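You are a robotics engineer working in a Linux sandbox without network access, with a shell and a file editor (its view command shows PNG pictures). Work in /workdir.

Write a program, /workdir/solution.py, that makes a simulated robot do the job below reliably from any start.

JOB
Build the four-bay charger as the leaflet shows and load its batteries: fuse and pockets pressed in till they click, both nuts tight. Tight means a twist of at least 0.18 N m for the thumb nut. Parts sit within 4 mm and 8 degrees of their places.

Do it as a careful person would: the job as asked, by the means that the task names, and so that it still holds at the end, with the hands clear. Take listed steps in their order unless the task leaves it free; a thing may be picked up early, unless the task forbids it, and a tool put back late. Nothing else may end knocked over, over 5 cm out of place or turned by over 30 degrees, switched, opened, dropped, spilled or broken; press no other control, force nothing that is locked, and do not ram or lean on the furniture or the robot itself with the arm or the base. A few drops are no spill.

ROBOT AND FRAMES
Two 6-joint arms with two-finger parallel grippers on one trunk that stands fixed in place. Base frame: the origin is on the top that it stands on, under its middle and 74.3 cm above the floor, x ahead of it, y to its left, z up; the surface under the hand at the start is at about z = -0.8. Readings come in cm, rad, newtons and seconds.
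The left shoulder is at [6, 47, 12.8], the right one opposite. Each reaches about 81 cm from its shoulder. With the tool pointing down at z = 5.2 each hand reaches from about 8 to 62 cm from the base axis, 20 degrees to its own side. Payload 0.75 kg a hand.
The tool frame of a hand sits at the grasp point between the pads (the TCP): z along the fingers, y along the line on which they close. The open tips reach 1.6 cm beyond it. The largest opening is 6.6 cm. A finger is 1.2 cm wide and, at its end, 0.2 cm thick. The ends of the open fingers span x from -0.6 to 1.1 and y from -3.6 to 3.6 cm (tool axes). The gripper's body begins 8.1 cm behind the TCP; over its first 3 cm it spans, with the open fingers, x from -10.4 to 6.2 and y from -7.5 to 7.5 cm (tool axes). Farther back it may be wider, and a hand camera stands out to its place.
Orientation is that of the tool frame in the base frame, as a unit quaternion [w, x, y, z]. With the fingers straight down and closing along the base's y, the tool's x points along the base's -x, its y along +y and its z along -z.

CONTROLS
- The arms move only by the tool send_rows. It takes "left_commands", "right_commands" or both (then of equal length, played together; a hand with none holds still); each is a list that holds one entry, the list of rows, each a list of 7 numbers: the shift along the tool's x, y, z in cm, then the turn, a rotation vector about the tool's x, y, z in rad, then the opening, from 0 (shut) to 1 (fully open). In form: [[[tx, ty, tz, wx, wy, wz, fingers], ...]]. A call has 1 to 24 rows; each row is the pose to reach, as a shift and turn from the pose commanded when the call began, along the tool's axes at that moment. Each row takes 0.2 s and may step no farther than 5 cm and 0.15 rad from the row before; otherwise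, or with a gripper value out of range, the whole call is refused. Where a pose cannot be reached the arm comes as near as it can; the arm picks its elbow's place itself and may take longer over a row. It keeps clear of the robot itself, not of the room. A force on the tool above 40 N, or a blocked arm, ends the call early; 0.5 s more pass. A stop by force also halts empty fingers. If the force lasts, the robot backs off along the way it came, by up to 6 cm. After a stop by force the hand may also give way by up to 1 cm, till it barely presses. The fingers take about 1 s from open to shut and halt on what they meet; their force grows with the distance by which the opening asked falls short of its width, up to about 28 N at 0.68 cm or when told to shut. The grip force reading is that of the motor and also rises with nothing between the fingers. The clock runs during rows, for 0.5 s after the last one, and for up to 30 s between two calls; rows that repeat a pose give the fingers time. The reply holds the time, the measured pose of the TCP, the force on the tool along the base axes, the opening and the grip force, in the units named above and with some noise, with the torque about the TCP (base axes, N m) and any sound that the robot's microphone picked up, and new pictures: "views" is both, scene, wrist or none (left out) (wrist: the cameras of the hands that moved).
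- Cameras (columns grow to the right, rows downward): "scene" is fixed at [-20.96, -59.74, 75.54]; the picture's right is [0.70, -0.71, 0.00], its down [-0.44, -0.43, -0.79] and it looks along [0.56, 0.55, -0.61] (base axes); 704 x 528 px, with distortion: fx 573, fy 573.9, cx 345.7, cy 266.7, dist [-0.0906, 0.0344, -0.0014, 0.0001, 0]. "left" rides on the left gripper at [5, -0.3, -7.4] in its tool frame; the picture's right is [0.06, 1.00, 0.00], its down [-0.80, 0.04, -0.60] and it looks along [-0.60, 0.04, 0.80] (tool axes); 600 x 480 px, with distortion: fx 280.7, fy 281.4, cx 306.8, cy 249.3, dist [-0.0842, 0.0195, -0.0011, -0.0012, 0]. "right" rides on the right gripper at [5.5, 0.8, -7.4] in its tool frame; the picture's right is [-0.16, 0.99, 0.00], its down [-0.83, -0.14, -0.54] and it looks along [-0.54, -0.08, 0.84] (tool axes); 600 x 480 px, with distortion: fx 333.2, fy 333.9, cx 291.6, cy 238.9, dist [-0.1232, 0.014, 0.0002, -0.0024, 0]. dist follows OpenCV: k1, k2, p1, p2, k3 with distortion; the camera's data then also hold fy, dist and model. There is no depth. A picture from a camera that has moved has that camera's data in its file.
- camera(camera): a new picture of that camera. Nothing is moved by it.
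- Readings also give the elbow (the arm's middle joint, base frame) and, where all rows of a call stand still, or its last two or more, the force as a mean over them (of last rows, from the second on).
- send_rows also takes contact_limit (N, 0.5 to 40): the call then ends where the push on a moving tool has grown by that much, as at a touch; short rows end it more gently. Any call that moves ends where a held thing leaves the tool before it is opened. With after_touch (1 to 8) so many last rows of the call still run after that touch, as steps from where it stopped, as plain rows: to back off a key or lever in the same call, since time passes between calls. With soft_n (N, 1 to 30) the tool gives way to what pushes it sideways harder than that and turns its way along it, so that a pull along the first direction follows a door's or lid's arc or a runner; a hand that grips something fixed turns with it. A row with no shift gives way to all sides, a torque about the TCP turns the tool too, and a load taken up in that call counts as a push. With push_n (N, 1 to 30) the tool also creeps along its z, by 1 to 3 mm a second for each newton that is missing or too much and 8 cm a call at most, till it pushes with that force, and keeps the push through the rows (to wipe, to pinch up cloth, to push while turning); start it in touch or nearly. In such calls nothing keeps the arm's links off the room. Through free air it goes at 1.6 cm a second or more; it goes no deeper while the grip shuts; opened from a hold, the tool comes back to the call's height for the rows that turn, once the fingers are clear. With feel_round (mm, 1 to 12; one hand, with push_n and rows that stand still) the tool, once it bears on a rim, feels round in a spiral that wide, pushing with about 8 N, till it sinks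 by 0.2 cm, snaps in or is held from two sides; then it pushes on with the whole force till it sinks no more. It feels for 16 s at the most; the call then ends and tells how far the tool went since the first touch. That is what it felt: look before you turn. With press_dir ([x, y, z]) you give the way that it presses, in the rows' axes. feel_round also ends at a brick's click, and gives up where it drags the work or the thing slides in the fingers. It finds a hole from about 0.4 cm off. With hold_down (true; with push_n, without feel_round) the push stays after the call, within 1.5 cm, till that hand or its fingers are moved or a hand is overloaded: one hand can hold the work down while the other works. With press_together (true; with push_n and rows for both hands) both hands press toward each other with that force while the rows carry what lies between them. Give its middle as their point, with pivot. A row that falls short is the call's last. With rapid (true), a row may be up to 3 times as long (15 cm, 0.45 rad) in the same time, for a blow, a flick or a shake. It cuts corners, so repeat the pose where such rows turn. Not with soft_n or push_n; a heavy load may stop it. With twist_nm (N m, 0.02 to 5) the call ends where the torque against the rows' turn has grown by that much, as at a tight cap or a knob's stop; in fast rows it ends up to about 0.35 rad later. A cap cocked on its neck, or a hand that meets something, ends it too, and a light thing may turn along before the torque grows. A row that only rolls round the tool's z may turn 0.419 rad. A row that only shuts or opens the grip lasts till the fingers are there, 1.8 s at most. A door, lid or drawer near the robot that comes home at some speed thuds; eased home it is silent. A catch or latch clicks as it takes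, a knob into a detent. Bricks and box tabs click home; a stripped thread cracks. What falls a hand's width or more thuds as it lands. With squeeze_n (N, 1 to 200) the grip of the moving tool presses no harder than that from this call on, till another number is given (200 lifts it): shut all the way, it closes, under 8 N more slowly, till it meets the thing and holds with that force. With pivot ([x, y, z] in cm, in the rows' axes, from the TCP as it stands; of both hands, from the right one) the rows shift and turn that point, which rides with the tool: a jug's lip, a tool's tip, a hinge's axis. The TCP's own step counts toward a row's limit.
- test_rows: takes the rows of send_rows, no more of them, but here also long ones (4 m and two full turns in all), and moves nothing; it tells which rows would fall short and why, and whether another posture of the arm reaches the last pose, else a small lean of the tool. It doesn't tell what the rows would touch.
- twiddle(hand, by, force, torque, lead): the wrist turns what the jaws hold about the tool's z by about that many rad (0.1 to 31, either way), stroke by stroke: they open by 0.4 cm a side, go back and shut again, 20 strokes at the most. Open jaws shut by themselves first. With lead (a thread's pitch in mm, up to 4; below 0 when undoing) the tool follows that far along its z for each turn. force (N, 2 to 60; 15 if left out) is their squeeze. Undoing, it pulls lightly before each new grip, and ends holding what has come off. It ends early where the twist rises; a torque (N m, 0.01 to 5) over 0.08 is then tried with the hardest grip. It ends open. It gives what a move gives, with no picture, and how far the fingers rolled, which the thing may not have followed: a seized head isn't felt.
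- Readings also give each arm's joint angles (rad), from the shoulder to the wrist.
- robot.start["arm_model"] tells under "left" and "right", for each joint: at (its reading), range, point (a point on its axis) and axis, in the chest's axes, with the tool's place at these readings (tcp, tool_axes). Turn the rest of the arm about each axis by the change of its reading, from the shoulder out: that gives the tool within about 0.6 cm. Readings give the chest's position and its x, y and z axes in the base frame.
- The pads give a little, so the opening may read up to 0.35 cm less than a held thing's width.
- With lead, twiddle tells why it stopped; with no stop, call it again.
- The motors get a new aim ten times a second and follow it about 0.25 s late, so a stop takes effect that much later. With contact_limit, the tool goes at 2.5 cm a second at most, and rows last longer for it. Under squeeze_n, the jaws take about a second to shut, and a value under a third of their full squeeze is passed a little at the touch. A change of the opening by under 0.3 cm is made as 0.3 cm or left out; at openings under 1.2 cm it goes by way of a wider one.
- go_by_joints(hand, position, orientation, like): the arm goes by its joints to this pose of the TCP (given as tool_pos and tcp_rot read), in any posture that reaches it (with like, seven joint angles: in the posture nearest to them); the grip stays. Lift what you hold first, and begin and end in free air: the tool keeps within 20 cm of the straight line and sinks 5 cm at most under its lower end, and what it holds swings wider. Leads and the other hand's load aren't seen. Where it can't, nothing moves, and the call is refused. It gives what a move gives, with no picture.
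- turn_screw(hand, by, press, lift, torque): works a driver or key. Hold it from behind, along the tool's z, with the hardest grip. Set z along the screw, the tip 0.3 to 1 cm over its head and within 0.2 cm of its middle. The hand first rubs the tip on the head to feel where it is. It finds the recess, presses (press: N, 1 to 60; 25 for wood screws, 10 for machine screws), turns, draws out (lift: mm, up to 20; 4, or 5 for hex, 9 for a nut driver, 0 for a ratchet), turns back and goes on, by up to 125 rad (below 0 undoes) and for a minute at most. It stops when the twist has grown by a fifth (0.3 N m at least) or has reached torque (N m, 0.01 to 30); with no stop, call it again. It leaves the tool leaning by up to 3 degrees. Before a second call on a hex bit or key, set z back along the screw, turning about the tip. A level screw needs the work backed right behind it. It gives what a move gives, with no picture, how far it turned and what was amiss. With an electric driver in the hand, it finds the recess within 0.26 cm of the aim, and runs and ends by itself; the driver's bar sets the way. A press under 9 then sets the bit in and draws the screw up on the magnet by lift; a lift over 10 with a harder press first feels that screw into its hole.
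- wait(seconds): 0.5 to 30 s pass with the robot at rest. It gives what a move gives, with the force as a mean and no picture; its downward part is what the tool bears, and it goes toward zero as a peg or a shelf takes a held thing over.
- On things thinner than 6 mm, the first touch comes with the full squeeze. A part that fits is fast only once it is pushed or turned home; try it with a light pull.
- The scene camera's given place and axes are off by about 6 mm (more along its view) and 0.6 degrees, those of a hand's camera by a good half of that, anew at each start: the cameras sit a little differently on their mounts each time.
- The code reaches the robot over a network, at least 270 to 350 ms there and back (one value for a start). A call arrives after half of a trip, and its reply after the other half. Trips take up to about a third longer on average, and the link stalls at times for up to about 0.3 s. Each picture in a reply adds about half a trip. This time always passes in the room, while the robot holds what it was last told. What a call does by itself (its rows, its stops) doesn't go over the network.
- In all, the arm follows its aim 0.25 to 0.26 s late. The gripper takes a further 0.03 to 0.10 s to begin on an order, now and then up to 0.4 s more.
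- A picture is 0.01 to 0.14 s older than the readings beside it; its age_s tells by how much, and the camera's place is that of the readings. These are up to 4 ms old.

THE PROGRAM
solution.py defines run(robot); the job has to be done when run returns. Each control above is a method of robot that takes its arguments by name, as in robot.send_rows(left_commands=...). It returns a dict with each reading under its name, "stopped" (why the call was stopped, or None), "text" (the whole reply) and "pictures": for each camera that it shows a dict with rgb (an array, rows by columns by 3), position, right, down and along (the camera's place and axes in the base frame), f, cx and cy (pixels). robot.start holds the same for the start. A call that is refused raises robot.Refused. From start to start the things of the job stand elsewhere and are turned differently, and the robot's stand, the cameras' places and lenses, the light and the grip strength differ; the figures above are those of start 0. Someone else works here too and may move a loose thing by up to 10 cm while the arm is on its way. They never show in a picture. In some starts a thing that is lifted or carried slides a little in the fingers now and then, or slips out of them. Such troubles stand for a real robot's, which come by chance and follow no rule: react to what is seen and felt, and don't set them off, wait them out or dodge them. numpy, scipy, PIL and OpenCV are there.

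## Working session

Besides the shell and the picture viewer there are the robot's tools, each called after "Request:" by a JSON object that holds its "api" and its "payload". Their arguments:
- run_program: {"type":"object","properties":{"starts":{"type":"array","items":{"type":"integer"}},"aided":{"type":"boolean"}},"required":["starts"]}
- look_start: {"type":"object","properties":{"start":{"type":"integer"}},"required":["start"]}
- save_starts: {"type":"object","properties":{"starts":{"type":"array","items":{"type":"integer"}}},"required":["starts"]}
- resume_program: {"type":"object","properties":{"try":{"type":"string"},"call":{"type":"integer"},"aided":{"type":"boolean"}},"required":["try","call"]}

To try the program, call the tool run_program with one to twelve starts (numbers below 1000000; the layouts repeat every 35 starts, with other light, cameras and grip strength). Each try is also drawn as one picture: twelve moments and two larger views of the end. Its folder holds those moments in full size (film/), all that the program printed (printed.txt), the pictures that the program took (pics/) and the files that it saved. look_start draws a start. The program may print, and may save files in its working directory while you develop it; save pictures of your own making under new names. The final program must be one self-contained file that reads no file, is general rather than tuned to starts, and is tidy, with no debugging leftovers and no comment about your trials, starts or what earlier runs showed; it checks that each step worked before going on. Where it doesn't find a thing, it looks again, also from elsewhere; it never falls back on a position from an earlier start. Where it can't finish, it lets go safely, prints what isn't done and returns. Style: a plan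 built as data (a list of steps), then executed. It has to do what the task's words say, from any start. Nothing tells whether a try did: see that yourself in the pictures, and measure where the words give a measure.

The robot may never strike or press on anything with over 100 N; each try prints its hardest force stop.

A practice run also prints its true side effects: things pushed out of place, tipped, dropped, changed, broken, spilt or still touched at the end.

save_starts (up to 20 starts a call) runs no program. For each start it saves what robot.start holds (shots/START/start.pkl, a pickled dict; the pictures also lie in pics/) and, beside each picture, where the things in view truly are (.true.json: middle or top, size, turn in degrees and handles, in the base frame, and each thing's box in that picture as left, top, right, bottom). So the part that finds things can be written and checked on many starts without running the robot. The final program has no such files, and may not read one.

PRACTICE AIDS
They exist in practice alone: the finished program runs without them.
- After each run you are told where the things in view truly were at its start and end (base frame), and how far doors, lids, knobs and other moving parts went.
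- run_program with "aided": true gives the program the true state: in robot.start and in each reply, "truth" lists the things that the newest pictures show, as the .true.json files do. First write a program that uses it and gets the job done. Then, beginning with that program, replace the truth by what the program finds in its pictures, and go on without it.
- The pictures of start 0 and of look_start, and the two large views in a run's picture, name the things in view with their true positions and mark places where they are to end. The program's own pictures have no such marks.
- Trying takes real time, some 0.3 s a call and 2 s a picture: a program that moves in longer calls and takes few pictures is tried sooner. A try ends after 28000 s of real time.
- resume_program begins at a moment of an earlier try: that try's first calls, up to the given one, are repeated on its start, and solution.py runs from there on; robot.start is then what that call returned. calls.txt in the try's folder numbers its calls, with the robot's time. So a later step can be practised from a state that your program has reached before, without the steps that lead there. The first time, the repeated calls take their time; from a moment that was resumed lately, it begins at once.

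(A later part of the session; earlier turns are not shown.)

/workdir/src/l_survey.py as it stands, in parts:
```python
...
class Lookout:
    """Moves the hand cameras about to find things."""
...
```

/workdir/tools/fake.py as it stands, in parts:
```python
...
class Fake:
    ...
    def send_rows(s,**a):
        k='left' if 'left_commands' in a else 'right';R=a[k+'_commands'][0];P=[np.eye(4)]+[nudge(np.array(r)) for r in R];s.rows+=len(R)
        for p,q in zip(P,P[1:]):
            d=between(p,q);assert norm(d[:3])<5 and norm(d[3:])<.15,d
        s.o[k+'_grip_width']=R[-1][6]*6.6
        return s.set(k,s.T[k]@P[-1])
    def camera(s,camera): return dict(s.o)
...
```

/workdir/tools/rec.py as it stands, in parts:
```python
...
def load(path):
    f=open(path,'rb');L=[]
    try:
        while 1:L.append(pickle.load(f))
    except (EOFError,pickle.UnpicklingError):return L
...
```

View /workdir/tmp/a.png

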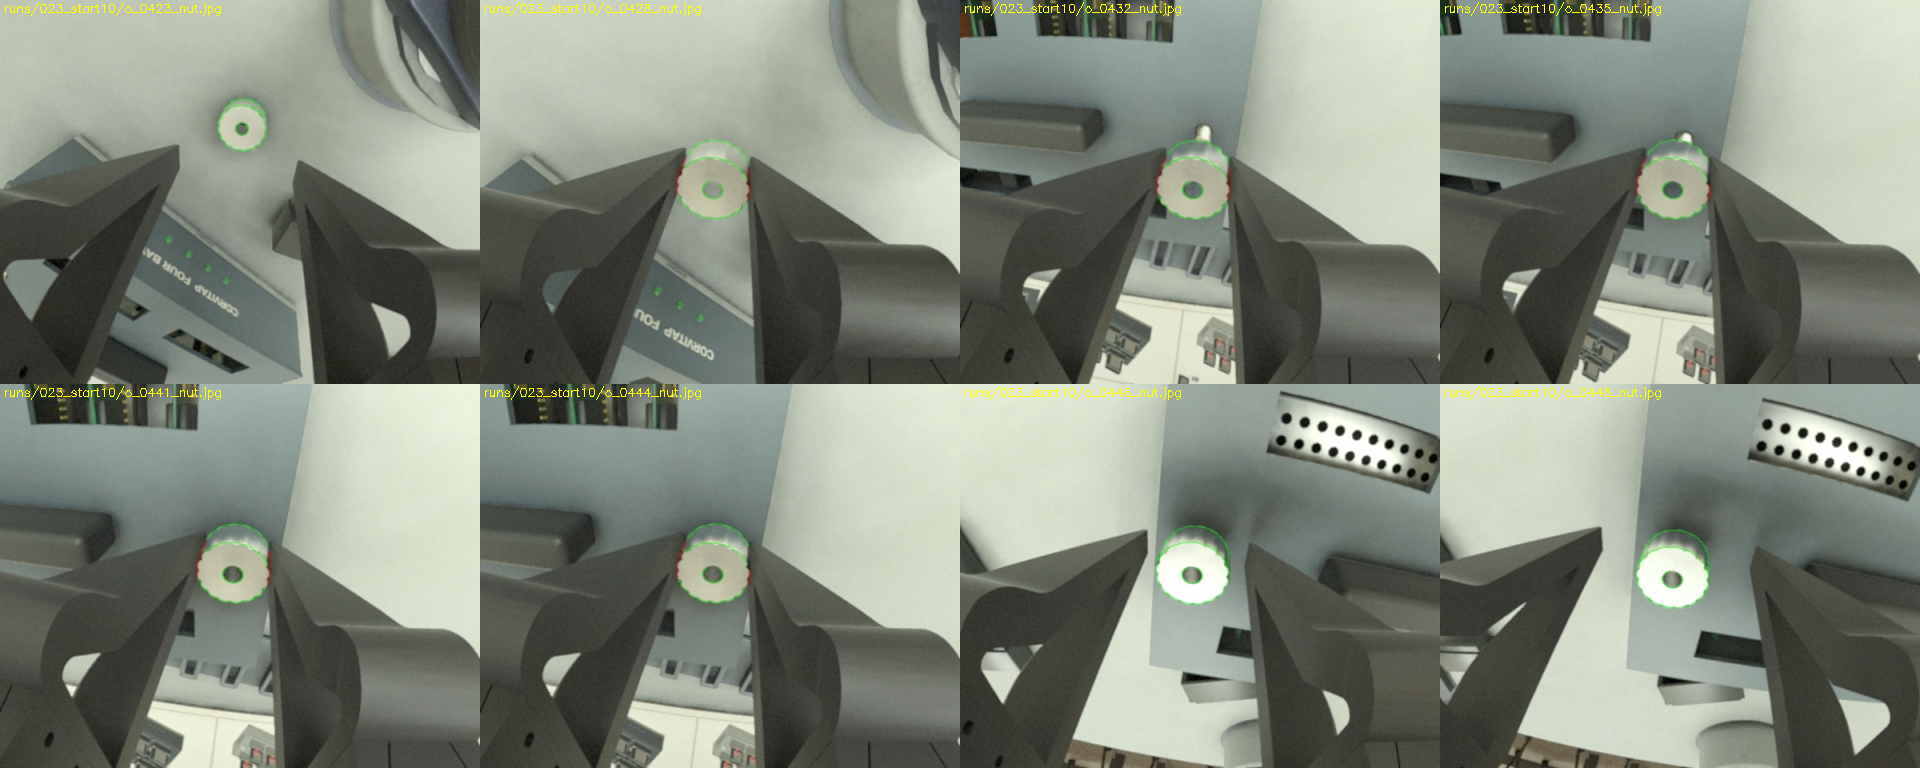

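```bash
cd /workdir/tools && python - <<'E'
from rec import *
L=load('../runs/023_start10/rec.pkl')
T=[x for x in L if x[0]=='twiddle']
for n,a,o in T:print({k:v for k,v in o.items() if not k.startswith(('right','chest','text','pict','truth'))})
print(T[-1][2]['text'])
E
tail -12 ../runs/023_start10/calls.txt | cut -c1-200
```

```text
{'stopped': None, 'time': 958.4, 'left_tool_pos': [27.83, 9.8, 8.49], 'left_tcp_rot': [-0.004, 1.0, -0.005, -0.005], 'left_ft_force': [2.9, -3.9, 0.0], 'left_mean force': [2.39, -4.48, 0.17], 'left_wrist_torque': [0.07, 0.04, 0.04], 'left_grip_width': 3.78, 'left_grasp_force': 0.0, 'left_joint angles': [1.038, 0.328, 0.0, 1.611, 0.003, 1.211, -2.115], 'left_elbow': [13.81, 33.8, 39.28], 'fingers rolled': 3.107, 'strokes': 2}
{'stopped': None, 'time': 993.2, 'left_tool_pos': [27.96, 9.82, 8.38], 'left_tcp_rot': [0.003, 1.0, 0.003, -0.002], 'left_ft_force': [-2.7, 4.0, -1.9], 'left_mean force': [-2.63, 4.17, -0.94], 'left_wrist_torque': [-0.12, -0.11, -0.01], 'left_grip_width': 5.78, 'left_grasp_force': 0.1, 'left_joint angles': [1.035, 0.325, 0.0, 1.621, 0.005, 1.194, -2.105], 'left_elbow': [13.8, 33.89, 39.28], 'fingers rolled': 6.283, 'strokes': 3}
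{'stopped': None, 'time': 1030.5, 'left_tool_pos': [27.82, 9.79, 8.44], 'left_tcp_rot': [0.002, 1.0, 0.01, -0.002], 'left_ft_force': [2.9, -3.2, 0.9], 'left_mean force': [2.24, -3.02, 0.4], 'left_wrist_torque': [-0.03, -0.04, -0.01], 'left_grip_width': 5.78, 'left_grasp_force': 0.0, 'left_joint angles': [1.038, 0.323, 0.0, 1.621, 0.005, 1.196, -2.087], 'left_elbow': [13.69, 33.88, 39.41], 'fingers rolled': 6.283, 'strokes': 3}
{'stopped': None, 'time': 1094.5, 'left_tool_pos': [27.93, 9.83, 8.21], 'left_tcp_rot': [0.002, 0.975, -0.224, -0.007], 'left_ft_force': [-1.5, 1.2, -1.3], 'left_mean force': [-1.01, 1.49, -0.97], 'left_wrist_torque': [-0.07, -0.12, -0.04], 'left_grip_width': 3.78, 'left_grasp_force': 0.0, 'left_joint angles': [1.031, 0.332, 0.0, 1.618, 0.012, 1.199, -2.567], 'left_elbow': [13.9, 33.81, 39.2], 'fingers rolled': 9.948, 'strokes': 7}
time: 1094.5
left_tool_pos: [27.93, 9.83, 8.21]
left_tcp_rot: [0.002, 0.975, -0.224, -0.007]
left_ft_force: [-1.5, 1.2, -1.3]
left_mean force: [-1.01, 1.49, -0.97]
left_wrist_torque: [-0.07, -0.12, -0.04]
left_grip_width: 3.78
left_grasp_force: 0.0
left_joint angles: [1.031, 0.332, 0.0, 1.618, 0.012, 1.199, -2.567]
left_elbow: [13.9, 33.81, 39.2]
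right_tool_pos: [32.1, -43.35, 31.37]
right_tcp_rot: [0.175, -0.047, 0.983, 0.041]
right_ft_force: [3.4, 0.4, 2.5]
right_mean force: [3.12, 0.55, 2.09]
right_wrist_torque: [0.04, -0.13, -0.04]
right_grip_width: 4.08
right_grasp_force: 0.0
right_joint angles: [0.087, -0.511, 0.0, 1.806, 0.068, 1.491, -0.002]
right_elbow: [-3.51, -47.81, 41.91]
chest position: [-0.01, 0.0, 12.8]
chest axes: [[1.0, 0.0, 0.0], [0.0, 1.0, 0.0], [0.0, 0.0, 1.0]]
fingers rolled: 9.948
strokes: 7
440 944.9 s send_rows
441 945.2 s camera
442 948.0 s send_rows
443 949.0 s go_by_joints
444 949.4 s camera
445 958.4 s twiddle
446 958.7 s camera
447 993.2 s twiddle
448 993.6 s camera
449 1030.5 s twiddle
450 1030.8 s camera
451 1094.5 s twiddle
```

```bash
cd /workdir
cat > solution.py <<'E'
def run(robot):
    for by,tq in ((6,.25),(6,.25),(3,.35)):
        o=robot.twiddle(hand='left',by=by,force=15,torque=tq,lead=1.25)
        print({k:v for k,v in o.items() if not k.startswith(('right','chest','text','pict','truth','left_j','left_e','left_mean'))},o['text'].split('chest axes')[1][50:])
        print([t for t in robot.camera(camera='left')['truth'] if t['name'] in('thumb nut','charger chassis')and t['centre'][2]>3])
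E
```

```text
(no output)
```

Request:
{"api": "resume_program", "payload": {"try": "023_start10", "call": 451, "aided": true}}

```text
start 10: the program ran to its end; ended at 1222 s after 6 calls; force stops 0; side effects: the hand isn't clear of gang cover; picture: runs/024_start10/film.png
truly, at the start (base frame, cm): charger chassis middle [27.4, 0.4, 3.9], turned -94.0 degrees; power supply middle [42.2, -29.2, 1.8], turned 76.0 degrees; circuit card middle [43.6, 11.5, 2.7], turned 78.0 degrees; circuit card middle [42.6, 9.2, 2.7], turned 77.0 degrees; circuit card middle [41.8, 5.5, 2.7], turned 77.0 degrees; circuit card middle [40.9, 1.8, 2.7], turned 77.0 degrees; cooling fan middle [33.8, 18.5, 2.1], turned 91.0 degrees; capacitor middle [14.9, -2.4, 1.8], turned -179.0 degrees; charger cover middle [43.7, 32.6, 4.0], turned -84.0 degrees; training pack middle [11.7, -30.8, 4.5], turned 103.0 degrees; training pack middle [16.4, -29.7, 4.5], turned 103.0 degrees; training pack middle [21.1, -28.7, 4.5], turned 103.0 degrees; training pack middle [25.8, -27.6, 4.5], turned 103.0 degrees; fuse middle [28.9, -17.0, 0.5], turned 65.0 degrees; thumb nut middle [39.9, -2.9, 0.8], turned 79.0 degrees; thumb nut middle [40.3, -12.6, 0.8], turned -26.0 degrees
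truly, at the end (base frame, cm): charger chassis middle [27.4, 0.5, 3.9], turned -93.0 degrees; power supply middle [31.4, 3.3, 2.6], turned 87.0 degrees; circuit card middle [23.9, 3.6, 2.9], turned 87.0 degrees; circuit card middle [23.7, 0.2, 2.9], turned 87.0 degrees; circuit card middle [23.5, -3.1, 2.9], turned 87.0 degrees; cooling fan middle [31.1, -4.0, 2.9], turned -93.0 degrees; charger cover middle [27.3, 0.4, 4.9], turned -93.0 degrees; training pack middle [11.7, -30.8, 4.5], turned 103.0 degrees; training pack middle [16.4, -29.7, 4.5], turned 103.0 degrees; training pack middle [21.1, -28.7, 4.5], turned 103.0 degrees; training pack middle [25.8, -27.6, 4.5], turned 103.0 degrees; fuse middle [23.3, -6.4, 2.6], turned -93.0 degrees; thumb nut middle [39.9, -2.9, 0.8], turned 79.0 degrees; thumb nut middle [27.9, 9.7, 7.2], turned -57.0 degrees; battery pocket middle [12.7, 6.5, 1.2], turned 110.0 degrees; battery pocket middle [11.8, 29.7, 1.2], turned -77.0 degrees
{'stopped': None, 'time': 1131.3, 'left_tool_pos': [28.08, 9.76, 8.03], 'left_tcp_rot': [-0.001, 0.982, -0.189, -0.001], 'left_ft_force': [0.2, 1.6, -0.2], 'left_wrist_torque': [-0.12, -0.08, 0.02], 'left_grip_width': 5.78, 'left_grasp_force': 0.1, 'fingers rolled': 6.004, 'strokes': 3} 0]]
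fingers rolled: 6.004
strokes: 3
[{'name': 'charger chassis', 'centre': [27.4, 0.4, 3.9], 'size': [22.0, 15.8, 7.7], 'yaw': -94.0, 'tilt': 0, 'foot_top_z': [0.0, 7.7]}, {'name': 'thumb nut', 'centre': [28.0, 9.7, 7.3], 'size': [2.5, 2.5, 1.7], 'yaw': -95.0, 'tilt': 0, 'foot_top_z': [6.5, 8.1]}]
{'stopped': None, 'time': 1187.1, 'left_tool_pos': [27.74, 9.87, 7.84], 'left_tcp_rot': [0.0, 0.973, -0.229, -0.002], 'left_ft_force': [-0.9, 1.3, -0.4], 'left_wrist_torque': [0.09, -0.01, -0.03], 'left_grip_width': 5.73, 'left_grasp_force': 0.1, 'fingers rolled': 6.004, 'strokes': 5} 0]]
fingers rolled: 6.004
strokes: 5
[{'name': 'charger chassis', 'centre': [27.4, 0.4, 3.9], 'size': [22.0, 15.8, 7.7], 'yaw': -94.0, 'tilt': 0, 'foot_top_z': [0.0, 7.7]}, {'name': 'thumb nut', 'centre': [28.0, 9.7, 7.2], 'size': [2.5, 2.5, 1.7], 'yaw': -57.0, 'tilt': 0, 'foot_top_z': [6.4, 8.1]}]
{'stopped': 'the grip shut on nothing', 'time': 1221.6, 'left_tool_pos': [29.75, 9.87, 8.21], 'left_tcp_rot': [0.004, 0.998, 0.055, 0.006], 'left_ft_force': [1.2, -1.9, 1.6], 'left_wrist_torque': [0.15, 0.08, -0.03], 'left_grip_width': 0.0, 'left_grasp_force': 23.0, 'fingers rolled': 1.344, 'strokes': 2} 0]]
fingers rolled: 1.344
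strokes: 2
stopped: the grip shut on nothing
[{'name': 'charger chassis', 'centre': [27.4, 0.5, 3.9], 'size': [22.0, 15.8, 7.7], 'yaw': -93.0, 'tilt': 0, 'foot_top_z': [0.0, 7.7]}, {'name': 'thumb nut', 'centre': [27.9, 9.7, 7.2], 'size': [2.5, 2.5, 1.7], 'yaw': -57.0, 'tilt': 0, 'foot_top_z': [6.4, 8.1]}]
```

```bash
cd /workdir && tail -7 runs/024_start10/calls.txt; cat > solution.py <<'E'
def run(robot):
    def show(o,tag):print(tag,o['stopped'],o['left_tool_pos'],o['left_ft_force'],o['left_wrist_torque'],o['left_grip_width'],o['left_joint angles'][6],o.get('fingers rolled'),o.get('strokes'),o.get('heard'))
    def T():print([(t['centre'],t['yaw']) for t in robot.camera(camera='left')['truth'] if t['name'] in('thumb nut','charger chassis')and t['centre'][2]>3])
    def row(w,f,**k):return robot.send_rows(left_commands=[[[0,0,0,0,0,w,f]]*2],**k)
    show(row(0,0),'shut')
    for i in range(9):show(row(.04,0),i)
    T();show(row(0,.6),'open');row(-.36,.6)
    for tq in (.2,.25):
        show(robot.twiddle(hand='left',by=3,force=15,torque=tq,lead=1.0),'tw');T()
E
```

```text
451 1095.0 s twiddle
452 1131.3 s twiddle
453 1131.7 s camera
454 1187.1 s twiddle
455 1187.4 s camera
456 1221.6 s twiddle
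457 1221.9 s camera
```

Request:
{"api": "resume_program", "payload": {"try": "024_start10", "call": 455, "aided": true}}

```text
start 10: the program ran to its end; ended at 1241 s after 17 calls; force stops 0; side effects: the hand isn't clear of gang cover; picture: runs/025_start10/film.png
truly, at the start (base frame, cm): charger chassis middle [27.4, 0.4, 3.9], turned -94.0 degrees; power supply middle [42.2, -29.2, 1.8], turned 76.0 degrees; circuit card middle [43.6, 11.5, 2.7], turned 78.0 degrees; circuit card middle [42.6, 9.2, 2.7], turned 77.0 degrees; circuit card middle [41.8, 5.5, 2.7], turned 77.0 degrees; circuit card middle [40.9, 1.8, 2.7], turned 77.0 degrees; cooling fan middle [33.8, 18.5, 2.1], turned 91.0 degrees; capacitor middle [14.9, -2.4, 1.8], turned -179.0 degrees; charger cover middle [43.7, 32.6, 4.0], turned -84.0 degrees; training pack middle [11.7, -30.8, 4.5], turned 103.0 degrees; training pack middle [16.4, -29.7, 4.5], turned 103.0 degrees; training pack middle [21.1, -28.7, 4.5], turned 103.0 degrees; training pack middle [25.8, -27.6, 4.5], turned 103.0 degrees; fuse middle [28.9, -17.0, 0.5], turned 65.0 degrees; thumb nut middle [39.9, -2.9, 0.8], turned 79.0 degrees; thumb nut middle [40.3, -12.6, 0.8], turned -26.0 degrees
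truly, at the end (base frame, cm): charger chassis middle [27.3, 0.5, 3.9], turned -93.0 degrees; power supply middle [31.3, 3.3, 2.6], turned 87.0 degrees; circuit card middle [23.9, 3.6, 2.9], turned 87.0 degrees; circuit card middle [23.6, 0.3, 2.9], turned 87.0 degrees; circuit card middle [23.5, -3.1, 2.9], turned 87.0 degrees; cooling fan middle [31.0, -3.9, 2.9], turned -93.0 degrees; charger cover middle [27.2, 0.4, 4.9], turned -93.0 degrees; training pack middle [11.7, -30.8, 4.5], turned 103.0 degrees; training pack middle [16.4, -29.7, 4.5], turned 103.0 degrees; training pack middle [21.1, -28.7, 4.5], turned 103.0 degrees; training pack middle [25.8, -27.6, 4.5], turned 103.0 degrees; fuse middle [23.3, -6.4, 2.6], turned -93.0 degrees; thumb nut middle [39.9, -2.9, 0.8], turned 79.0 degrees; thumb nut middle [27.8, 9.8, 7.2], turned -60.0 degrees; battery pocket middle [12.7, 6.5, 1.2], turned 110.0 degrees; battery pocket middle [11.8, 29.7, 1.2], turned -77.0 degrees
shut None [27.82, 9.87, 7.86] [0.4, -0.8, 1.2] [0.18, 0.03, -0.03] 2.4 -2.566 None None None
0 None [27.82, 9.87, 7.86] [-0.2, 1.8, 0.0] [0.07, 0.07, 0.18] 2.4 -2.576 None None None
1 None [27.82, 9.87, 7.86] [-1.1, 1.4, 0.5] [0.05, 0.04, 0.14] 2.4 -2.62 None None None
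2 None [27.83, 9.88, 7.86] [-0.8, 1.8, 0.3] [0.13, 0.08, 0.13] 2.38 -2.663 None None None
3 None [27.84, 9.88, 7.86] [-1.0, 2.5, 0.1] [0.06, 0.07, 0.08] 2.38 -2.71 None None None
4 None [27.84, 9.88, 7.86] [-0.4, 2.1, -1.2] [-0.05, 0.03, 0.04] 2.37 -2.756 None None None
5 None [27.85, 9.88, 7.86] [1.5, -0.8, -0.3] [0.11, 0.07, 0.1] 2.37 -2.791 None None None
6 None [27.89, 9.88, 7.87] [-0.6, 1.4, 0.1] [0.12, 0.05, 0.11] 2.35 -2.822 None None None
7 None [27.92, 9.86, 7.87] [1.1, 0.0, 0.4] [0.14, 0.04, 0.23] 2.34 -2.859 None None None
8 None [27.92, 9.86, 7.87] [-1.3, 2.4, -5.1] [-0.14, -0.04, 0.2] 2.34 -2.894 None None None
[([27.4, 0.4, 3.9], -94.0), ([28.0, 9.6, 7.2], -60.0)]
open None [27.93, 9.87, 7.88] [-0.7, 1.0, -0.7] [-0.07, -0.12, 0.0] 3.94 -2.897 None None None
tw the grip shut on nothing [29.68, 9.82, 8.39] [-1.5, 2.1, -0.5] [-0.15, -0.05, 0.01] 0.0 -2.066 1.344 2 None
[([27.3, 0.5, 3.9], -93.0), ([27.8, 9.8, 7.2], -60.0)]
tw the jaws are shut, and hold nothing [29.68, 9.82, 8.39] [-2.1, 1.1, 0.3] [-0.16, -0.08, 0.0] 0.0 -2.066 0.0 0 None
[([27.3, 0.5, 3.9], -93.0), ([27.8, 9.8, 7.2], -60.0)]
```

```bash
cd /workdir && wc -l src/*.py && ls tools runs | head -100
```

```text
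   207 src/a_geometry.py
   154 src/b_models.py
   296 src/c_vision.py
    84 src/d_chain.py
   149 src/e_belief.py
    79 src/f_clutter.py
   331 src/g_arm.py
    76 src/h_views.py
   205 src/i_detect.py
   186 src/j_world.py
   152 src/k_grips.py
    83 src/l_survey.py
   281 src/m_work.py
  2283 total
runs:
002_start1
004_start7
005_start10
005_start2
005_start4
005_start5
006_start11
006_start3
006_start5
006_start9
007_start2
007_start4
007_start7
008_start2
008_start4
009_start0
009_start1
009_start2
009_start3
010_start10
010_start11
010_start4
010_start5
010_start6
010_start7
010_start8
010_start9
011_start12
011_start13
011_start16
011_start18
012_start16
013_start16
014_start16
015_start16
016_start1
016_start10
016_start16
016_start3
017_start1
017_start10
017_start16
017_start3
018_start10
019_start10
020_start10
021_start10
022_start10
023_start10
024_start10
025_start10

tools:
__pycache__
calib.py
ck.py
dev.py
e_nut.py
ed.py
ex.py
fake.py
kin_data.py
kin_fit.py
lg.sh
m_chassis.py
m_crop.py
m_finger.py
m_ortho.py
m_parts.py
m_rack.py
mont.py
q.py
rec.py
replay.py
stub.sh
stubx.sh
sv.py
t_cal.py
t_col.py
t_det.py
t_fric.py
t_plan.py
t_s2.py
t_servo.py
t_sight.py
t_ter.py
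t_top.py
t_wall.py
t_why.py
tr.py
x.py
z.py
```

```bash
cd /workdir && cat src/m_work.py
```

```text
# --------------------------------------------------------------------------
# The plan, and fitting one part
# --------------------------------------------------------------------------

@dataclass(frozen=True)
class Step:
    """One part: its kind, what it goes onto, its seat there, the seat's depth, and how it is made fast."""
    kind: Kind
    base: Kind
    seat: tuple
    depth: float
    fastening: str = "lower"
    approach: float = 2.5    # cm above the rim from which it comes straight down


PLAN = [
    *(Step(CARD, CHASSIS, (*seat, PLATE), 0.97) for seat in CARD_SEATS),
    Step(SUPPLY, CHASSIS, (*SUPPLY_SEAT, PLATE), 0.76),
    Step(CAPACITOR, CHASSIS, (*CAPACITOR_SEAT, PLATE), 0.89),
    Step(FAN, CHASSIS, (*FAN_SEAT, PLATE), 0.96),
    Step(FUSE, CHASSIS, (*FUSE_SEAT, PLATE), 1.17, "press"),
    Step(COVER, CHASSIS, (0, 0, PLATE), 1.3, approach=7.5),
    *(Step(NUT, CHASSIS, (*stud, PLATE + COVER_TOP), 1.2, "screw") for stud in STUDS),
    *(Step(POCKET, COVER, (*bay, COVER_TOP - POCKET_FOOT), POCKET_FOOT, "press") for bay in BAYS),
    *(Step(PACK, COVER, (*bay, COVER_TOP - POCKET_FOOT + POCKET_FLOOR), 2.43) for bay in BAYS),
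]


class Fitting:
    """Carries out one step of the plan."""

    TRIES = 24
    UPRIGHT = 18 * DEG
    PLAY = spread((0.1, 0.04, 0.1), (1, 2, 1))      # how a thing may sit in the fingers that have just shut on it
    SLIDE = spread((0.15, 0.01, 0.15), (0.3, 3, 0.3))     # how it may have slid there since the last look
    NUDGE = spread((0.15, 0.15, 0), (0, 0, 0.7))    # how the work may have slid on the bench

    def __init__(self, lookout, step):
        self.lookout, self.world, self.rig, self.step = lookout, lookout.world, lookout.rig, step
        self.base = self.world.chassis if step.base is CHASSIS else self.world.cover
        self.thing = self.move = self.arm = None
        self.shunned, self.clicks, self.work_lost = [], self.rig.clicks, False

    # ---- where things are

    @property
    def seat(self):
        return self.base.pose @ pose(np.array(self.step.seat) * self.rig.belief.size)

    @property
    def rim(self):
        return self.step.depth * self.rig.belief.size

    @property
    def target(self):
        return self.seat if self.move.final else self.move.target

    @property
    def height(self):
        return self.thing.pose[2, 3] - self.target[2, 3]

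    @property
    def foot(self):
        """The middle of the held thing's underside, in the tool's frame."""
        return self.thing.frame.local.value[:3, 3]

    @property
    def entered(self):
        offset = between(self.seat, self.thing.pose)
        return norm(offset[:2]) < 0.6 and -1 < offset[2] < self.rim - 0.17

    @property
    def seated(self):
        offset = between(self.seat, self.thing.pose)
        return norm(offset[:3]) < 0.3 and angle(self.thing.pose[:3, 2], Z) < 6 * DEG

    @property
    def loose(self):
        return [thing for thing in self.world.present(self.step.kind) if not thing.fitted]

    @property
    def steepest(self):
        """How far the fingers may lean at the seat: a nut is turned, and a started part pressed home, from above."""
        if self.step.fastening == "screw":
            return 4 * DEG
        return self.UPRIGHT if self.step.fastening == "press" and self.thing and self.entered else STEEPEST

    def above(self, height):
        """The tool's pose at which the held thing is so far above its target."""
        return shifted(self.target, height * Z) @ inverse(self.thing.frame.local.value)

    def opening_at(self, tool):
        """The opening that leaves the fingers most room between the thing and its neighbours."""
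        clutter = self.world.clutter(but=self.thing)
        openings = np.minimum(self.move.width + np.array([2.0, 1.6, 1.2, 0.9, 0.7]), FULL_OPENING)
        return max(openings, key=lambda opening: round(min(
            (opening - self.move.width) / 2, clutter.gaps(placed_balls(tool, self.arm.hand_balls(opening))).min()), 1))

    def sees_load(self, view, slid=1.0):
        for wider in (slid, 9):
            self.thing.frame.loosen(wider * self.SLIDE, self.arm.tool.pose @ pose(PINCH))
            if self.world.sight(view, self.thing):
                return True
        return False

    def look_at_load(self, slid=1.0):
        view = self.arm.look()
        if not self.sees_load(view, slid):
            raise Trouble("it is not to be seen in the fingers")
        return view

    def look_at_work(self, view):
        seen = [self.world.sight(view, thing) for thing in (self.world.cover, self.world.chassis) if thing.fitted]
        self.work_lost = not any(seen) and self.step.kind is not COVER
        if self.work_lost:
            raise Trouble("the work is not where it was")

    # ---- the parts of a carry

    def grasp(self):
        arm, thing, move = self.arm, self.thing, self.move
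        arm.opening = self.opening_at(thing.pose @ move.grip)
        self.lookout.go(arm, arm.angles_for(thing.pose @ move.grip @ pose(-BACK_OFF * Z)))
        if not self.world.sight(arm.look(), thing):
            self.world.lose(thing)
            raise Trouble("it is not where it was")
        tool = thing.pose @ move.grip
        arm.glide(tool @ pose(-BACK_OFF / 2 * Z))
        arm.glide(tool, 0.5)
        short = arm.tool.pose[2, 3] - tool[2, 3]
        if short > 0.12:
            arm.dip(PINCH, short)
        arm.set_opening(0)
        if abs(arm.width + 0.1 - move.width) > 0.2 + 0.06 * move.width:
            arm.set_opening(self.opening_at(tool))
            self.world.lose(thing)
            raise Trouble("the fingers did not get hold of it")
        self.seize()

    def seize(self):
        """The fingers centre the thing and square it up; along their pads it stays as it was."""
        pinch, grip = self.arm.tool.pose @ pose(PINCH), self.move.grip @ pose(PINCH)
        offset = between(pinch, self.thing.pose @ grip) * (1, 0, 1, 0, 1, 0)
        self.thing.frame.put(self.arm.tool, pinch @ nudge(offset) @ inverse(grip), self.PLAY, pinch)
        self.arm.held = self.thing

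    def lift(self):
        self.arm.glide(shifted(self.arm.tool.pose, 3 * Z), 0.5)
        self.look_at_load()

    def set_down(self):
        arm = self.arm
        self.lookout.go(arm, arm.angles_for(self.above(3)))
        self.look_at_load()
        arm.glide(self.above(1.2), 0.5)
        arm.glide(self.above(0), 0.3)
        arm.dip(self.foot, max(self.height, 0) + 0.1)
        self.release(self.rig.belief.table)
        aside = (self.thing.pose - self.target)[:3, 3] * (1, 1, 0)
        self.thing.frame.put(self.rig.belief.table, shifted(self.target, aside), RESTING)

    def insert(self):
        """Lines the thing up over its seat and brings it past the rim."""
        arm = self.arm
        self.lookout.go(arm, arm.angles_for(self.above(self.rim + self.step.approach)))
        self.look_at_work(self.look_at_load())

        def poise():
            return arm.poised(self.above(self.rim), self.foot, 1.0)

        arm.glide(arm.chain.tool(poise()), 0.5)
        arm.settle(poise(), self.foot, 0.08)
        self.look_at_work(self.look_at_load(0.1))
        arm.settle(poise(), self.foot, 0.04)
        arm.dip(self.foot, max(self.height - self.rim, 0) + 0.4)
        if not self.entered:
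            arm.dip(self.foot, 0.3)
        if not self.entered:
            arm.push(8, feel_round=3)
        self.world.chassis.frame.loosen(self.NUDGE)
        if not self.entered:
            raise Trouble("it came down on the rim")

    def lower(self):
        self.arm.glide(self.above(-0.15), 0.3)
        if self.height > 0.2:
            self.arm.dip(self.foot, 0.4)
        if self.height > 0.2:
            self.arm.push(10, feel_round=3)
        self.thing.fast = True

    def press(self):
        """Pushes the thing in lightly; with upright fingers, on till it clicks."""
        self.arm.push(30 if angle(self.move.grip[:3, 2], -Z) < self.UPRIGHT else 12)
        self.thing.fast = self.rig.clicks > self.clicks

    def screw(self):
        raise Trouble("todo")

    def release(self, support):
        arm = self.arm
        self.thing.frame.attach(support)
        arm.held, arm.joints.load = None, 0.0
        arm.play([arm.aim_for(arm.joints.true)])
        arm.set_opening(self.opening_at(arm.tool.pose))
        arm.glide(arm.tool.pose @ pose(-BACK_OFF * Z))

    def check(self):
        """Looks whether the thing sits in its seat; in doubt, from several sides."""
        thing, view = self.thing, self.arm.look()
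        thing.frame.loosen(spread(0.07, 4 / thing.kind.model.radius))
        self.look_at_work(view)
        if not (self.seated and self.world.sight(view, thing) and self.seated):
            if thing.fast or not self.world.sight(view, thing):
                self.lookout.study(thing, [self.seat, thing.pose])
        thing.fitted = thing.found and thing.fast and self.seated

    # ---- the whole step

    def choose(self):
        """The part that is easiest to bring to the seat, and its next carry."""
        lift, loose, options = self.rim + self.step.approach, self.loose, []
        for thing in [self.thing] if self.thing in loose else loose:
            try:
                options.append((Planner(self.world, thing, self.shunned).plan(self.seat, lift, self.steepest), thing))
            except Trouble:
                continue
        if not options:
            raise Trouble("no grip brings it to its seat" if loose else "it is not to be found")
        self.move, self.thing = min(options, key=lambda option: option[0].cost)
        self.arm = self.move.arm
        if self.move.final:
            twin = inverse(self.move.target) @ self.seat
            self.thing.frame.relabel(twin)
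            self.move.grip = inverse(twin) @ self.move.grip

    def carry(self):
        self.choose()
        if not self.arm.held:
            self.grasp()
            if not (self.move.final and self.entered):
                self.lift()
        if not self.move.final:
            self.set_down()
            return
        if not self.entered:
            self.insert()
        getattr(self, self.step.fastening)()
        self.release(self.base.frame)
        self.check()

    def recover(self):
        """Gets the hand clear, and finds again whatever has gone astray."""
        arm, thing = self.arm, self.thing
        if arm:
            self.shunned.append(self.move)
            if arm.held and arm.width < self.move.width - 0.45 and not self.sees_load(arm.look()):
                self.world.lose(thing)
                arm.held = None
            arm.rise(self.world.clutter(arm, thing))
        if self.work_lost:
            self.lookout.find_work()
        if thing and not thing.found:
            self.lookout.find(thing.kind, thing.body.middle)
        elif not self.loose:
            self.lookout.find(self.step.kind)

    def run(self):
        action = self.carry
        for _ in range(self.TRIES):
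            try:
                action()
                action = self.carry
            except Trouble as trouble:
                print(f"The {self.step.kind.name}: {trouble}.")
                action = self.recover
            if self.thing and self.thing.fitted:
                return
        raise Trouble(f"the {self.step.kind.name} could not be fitted")
```

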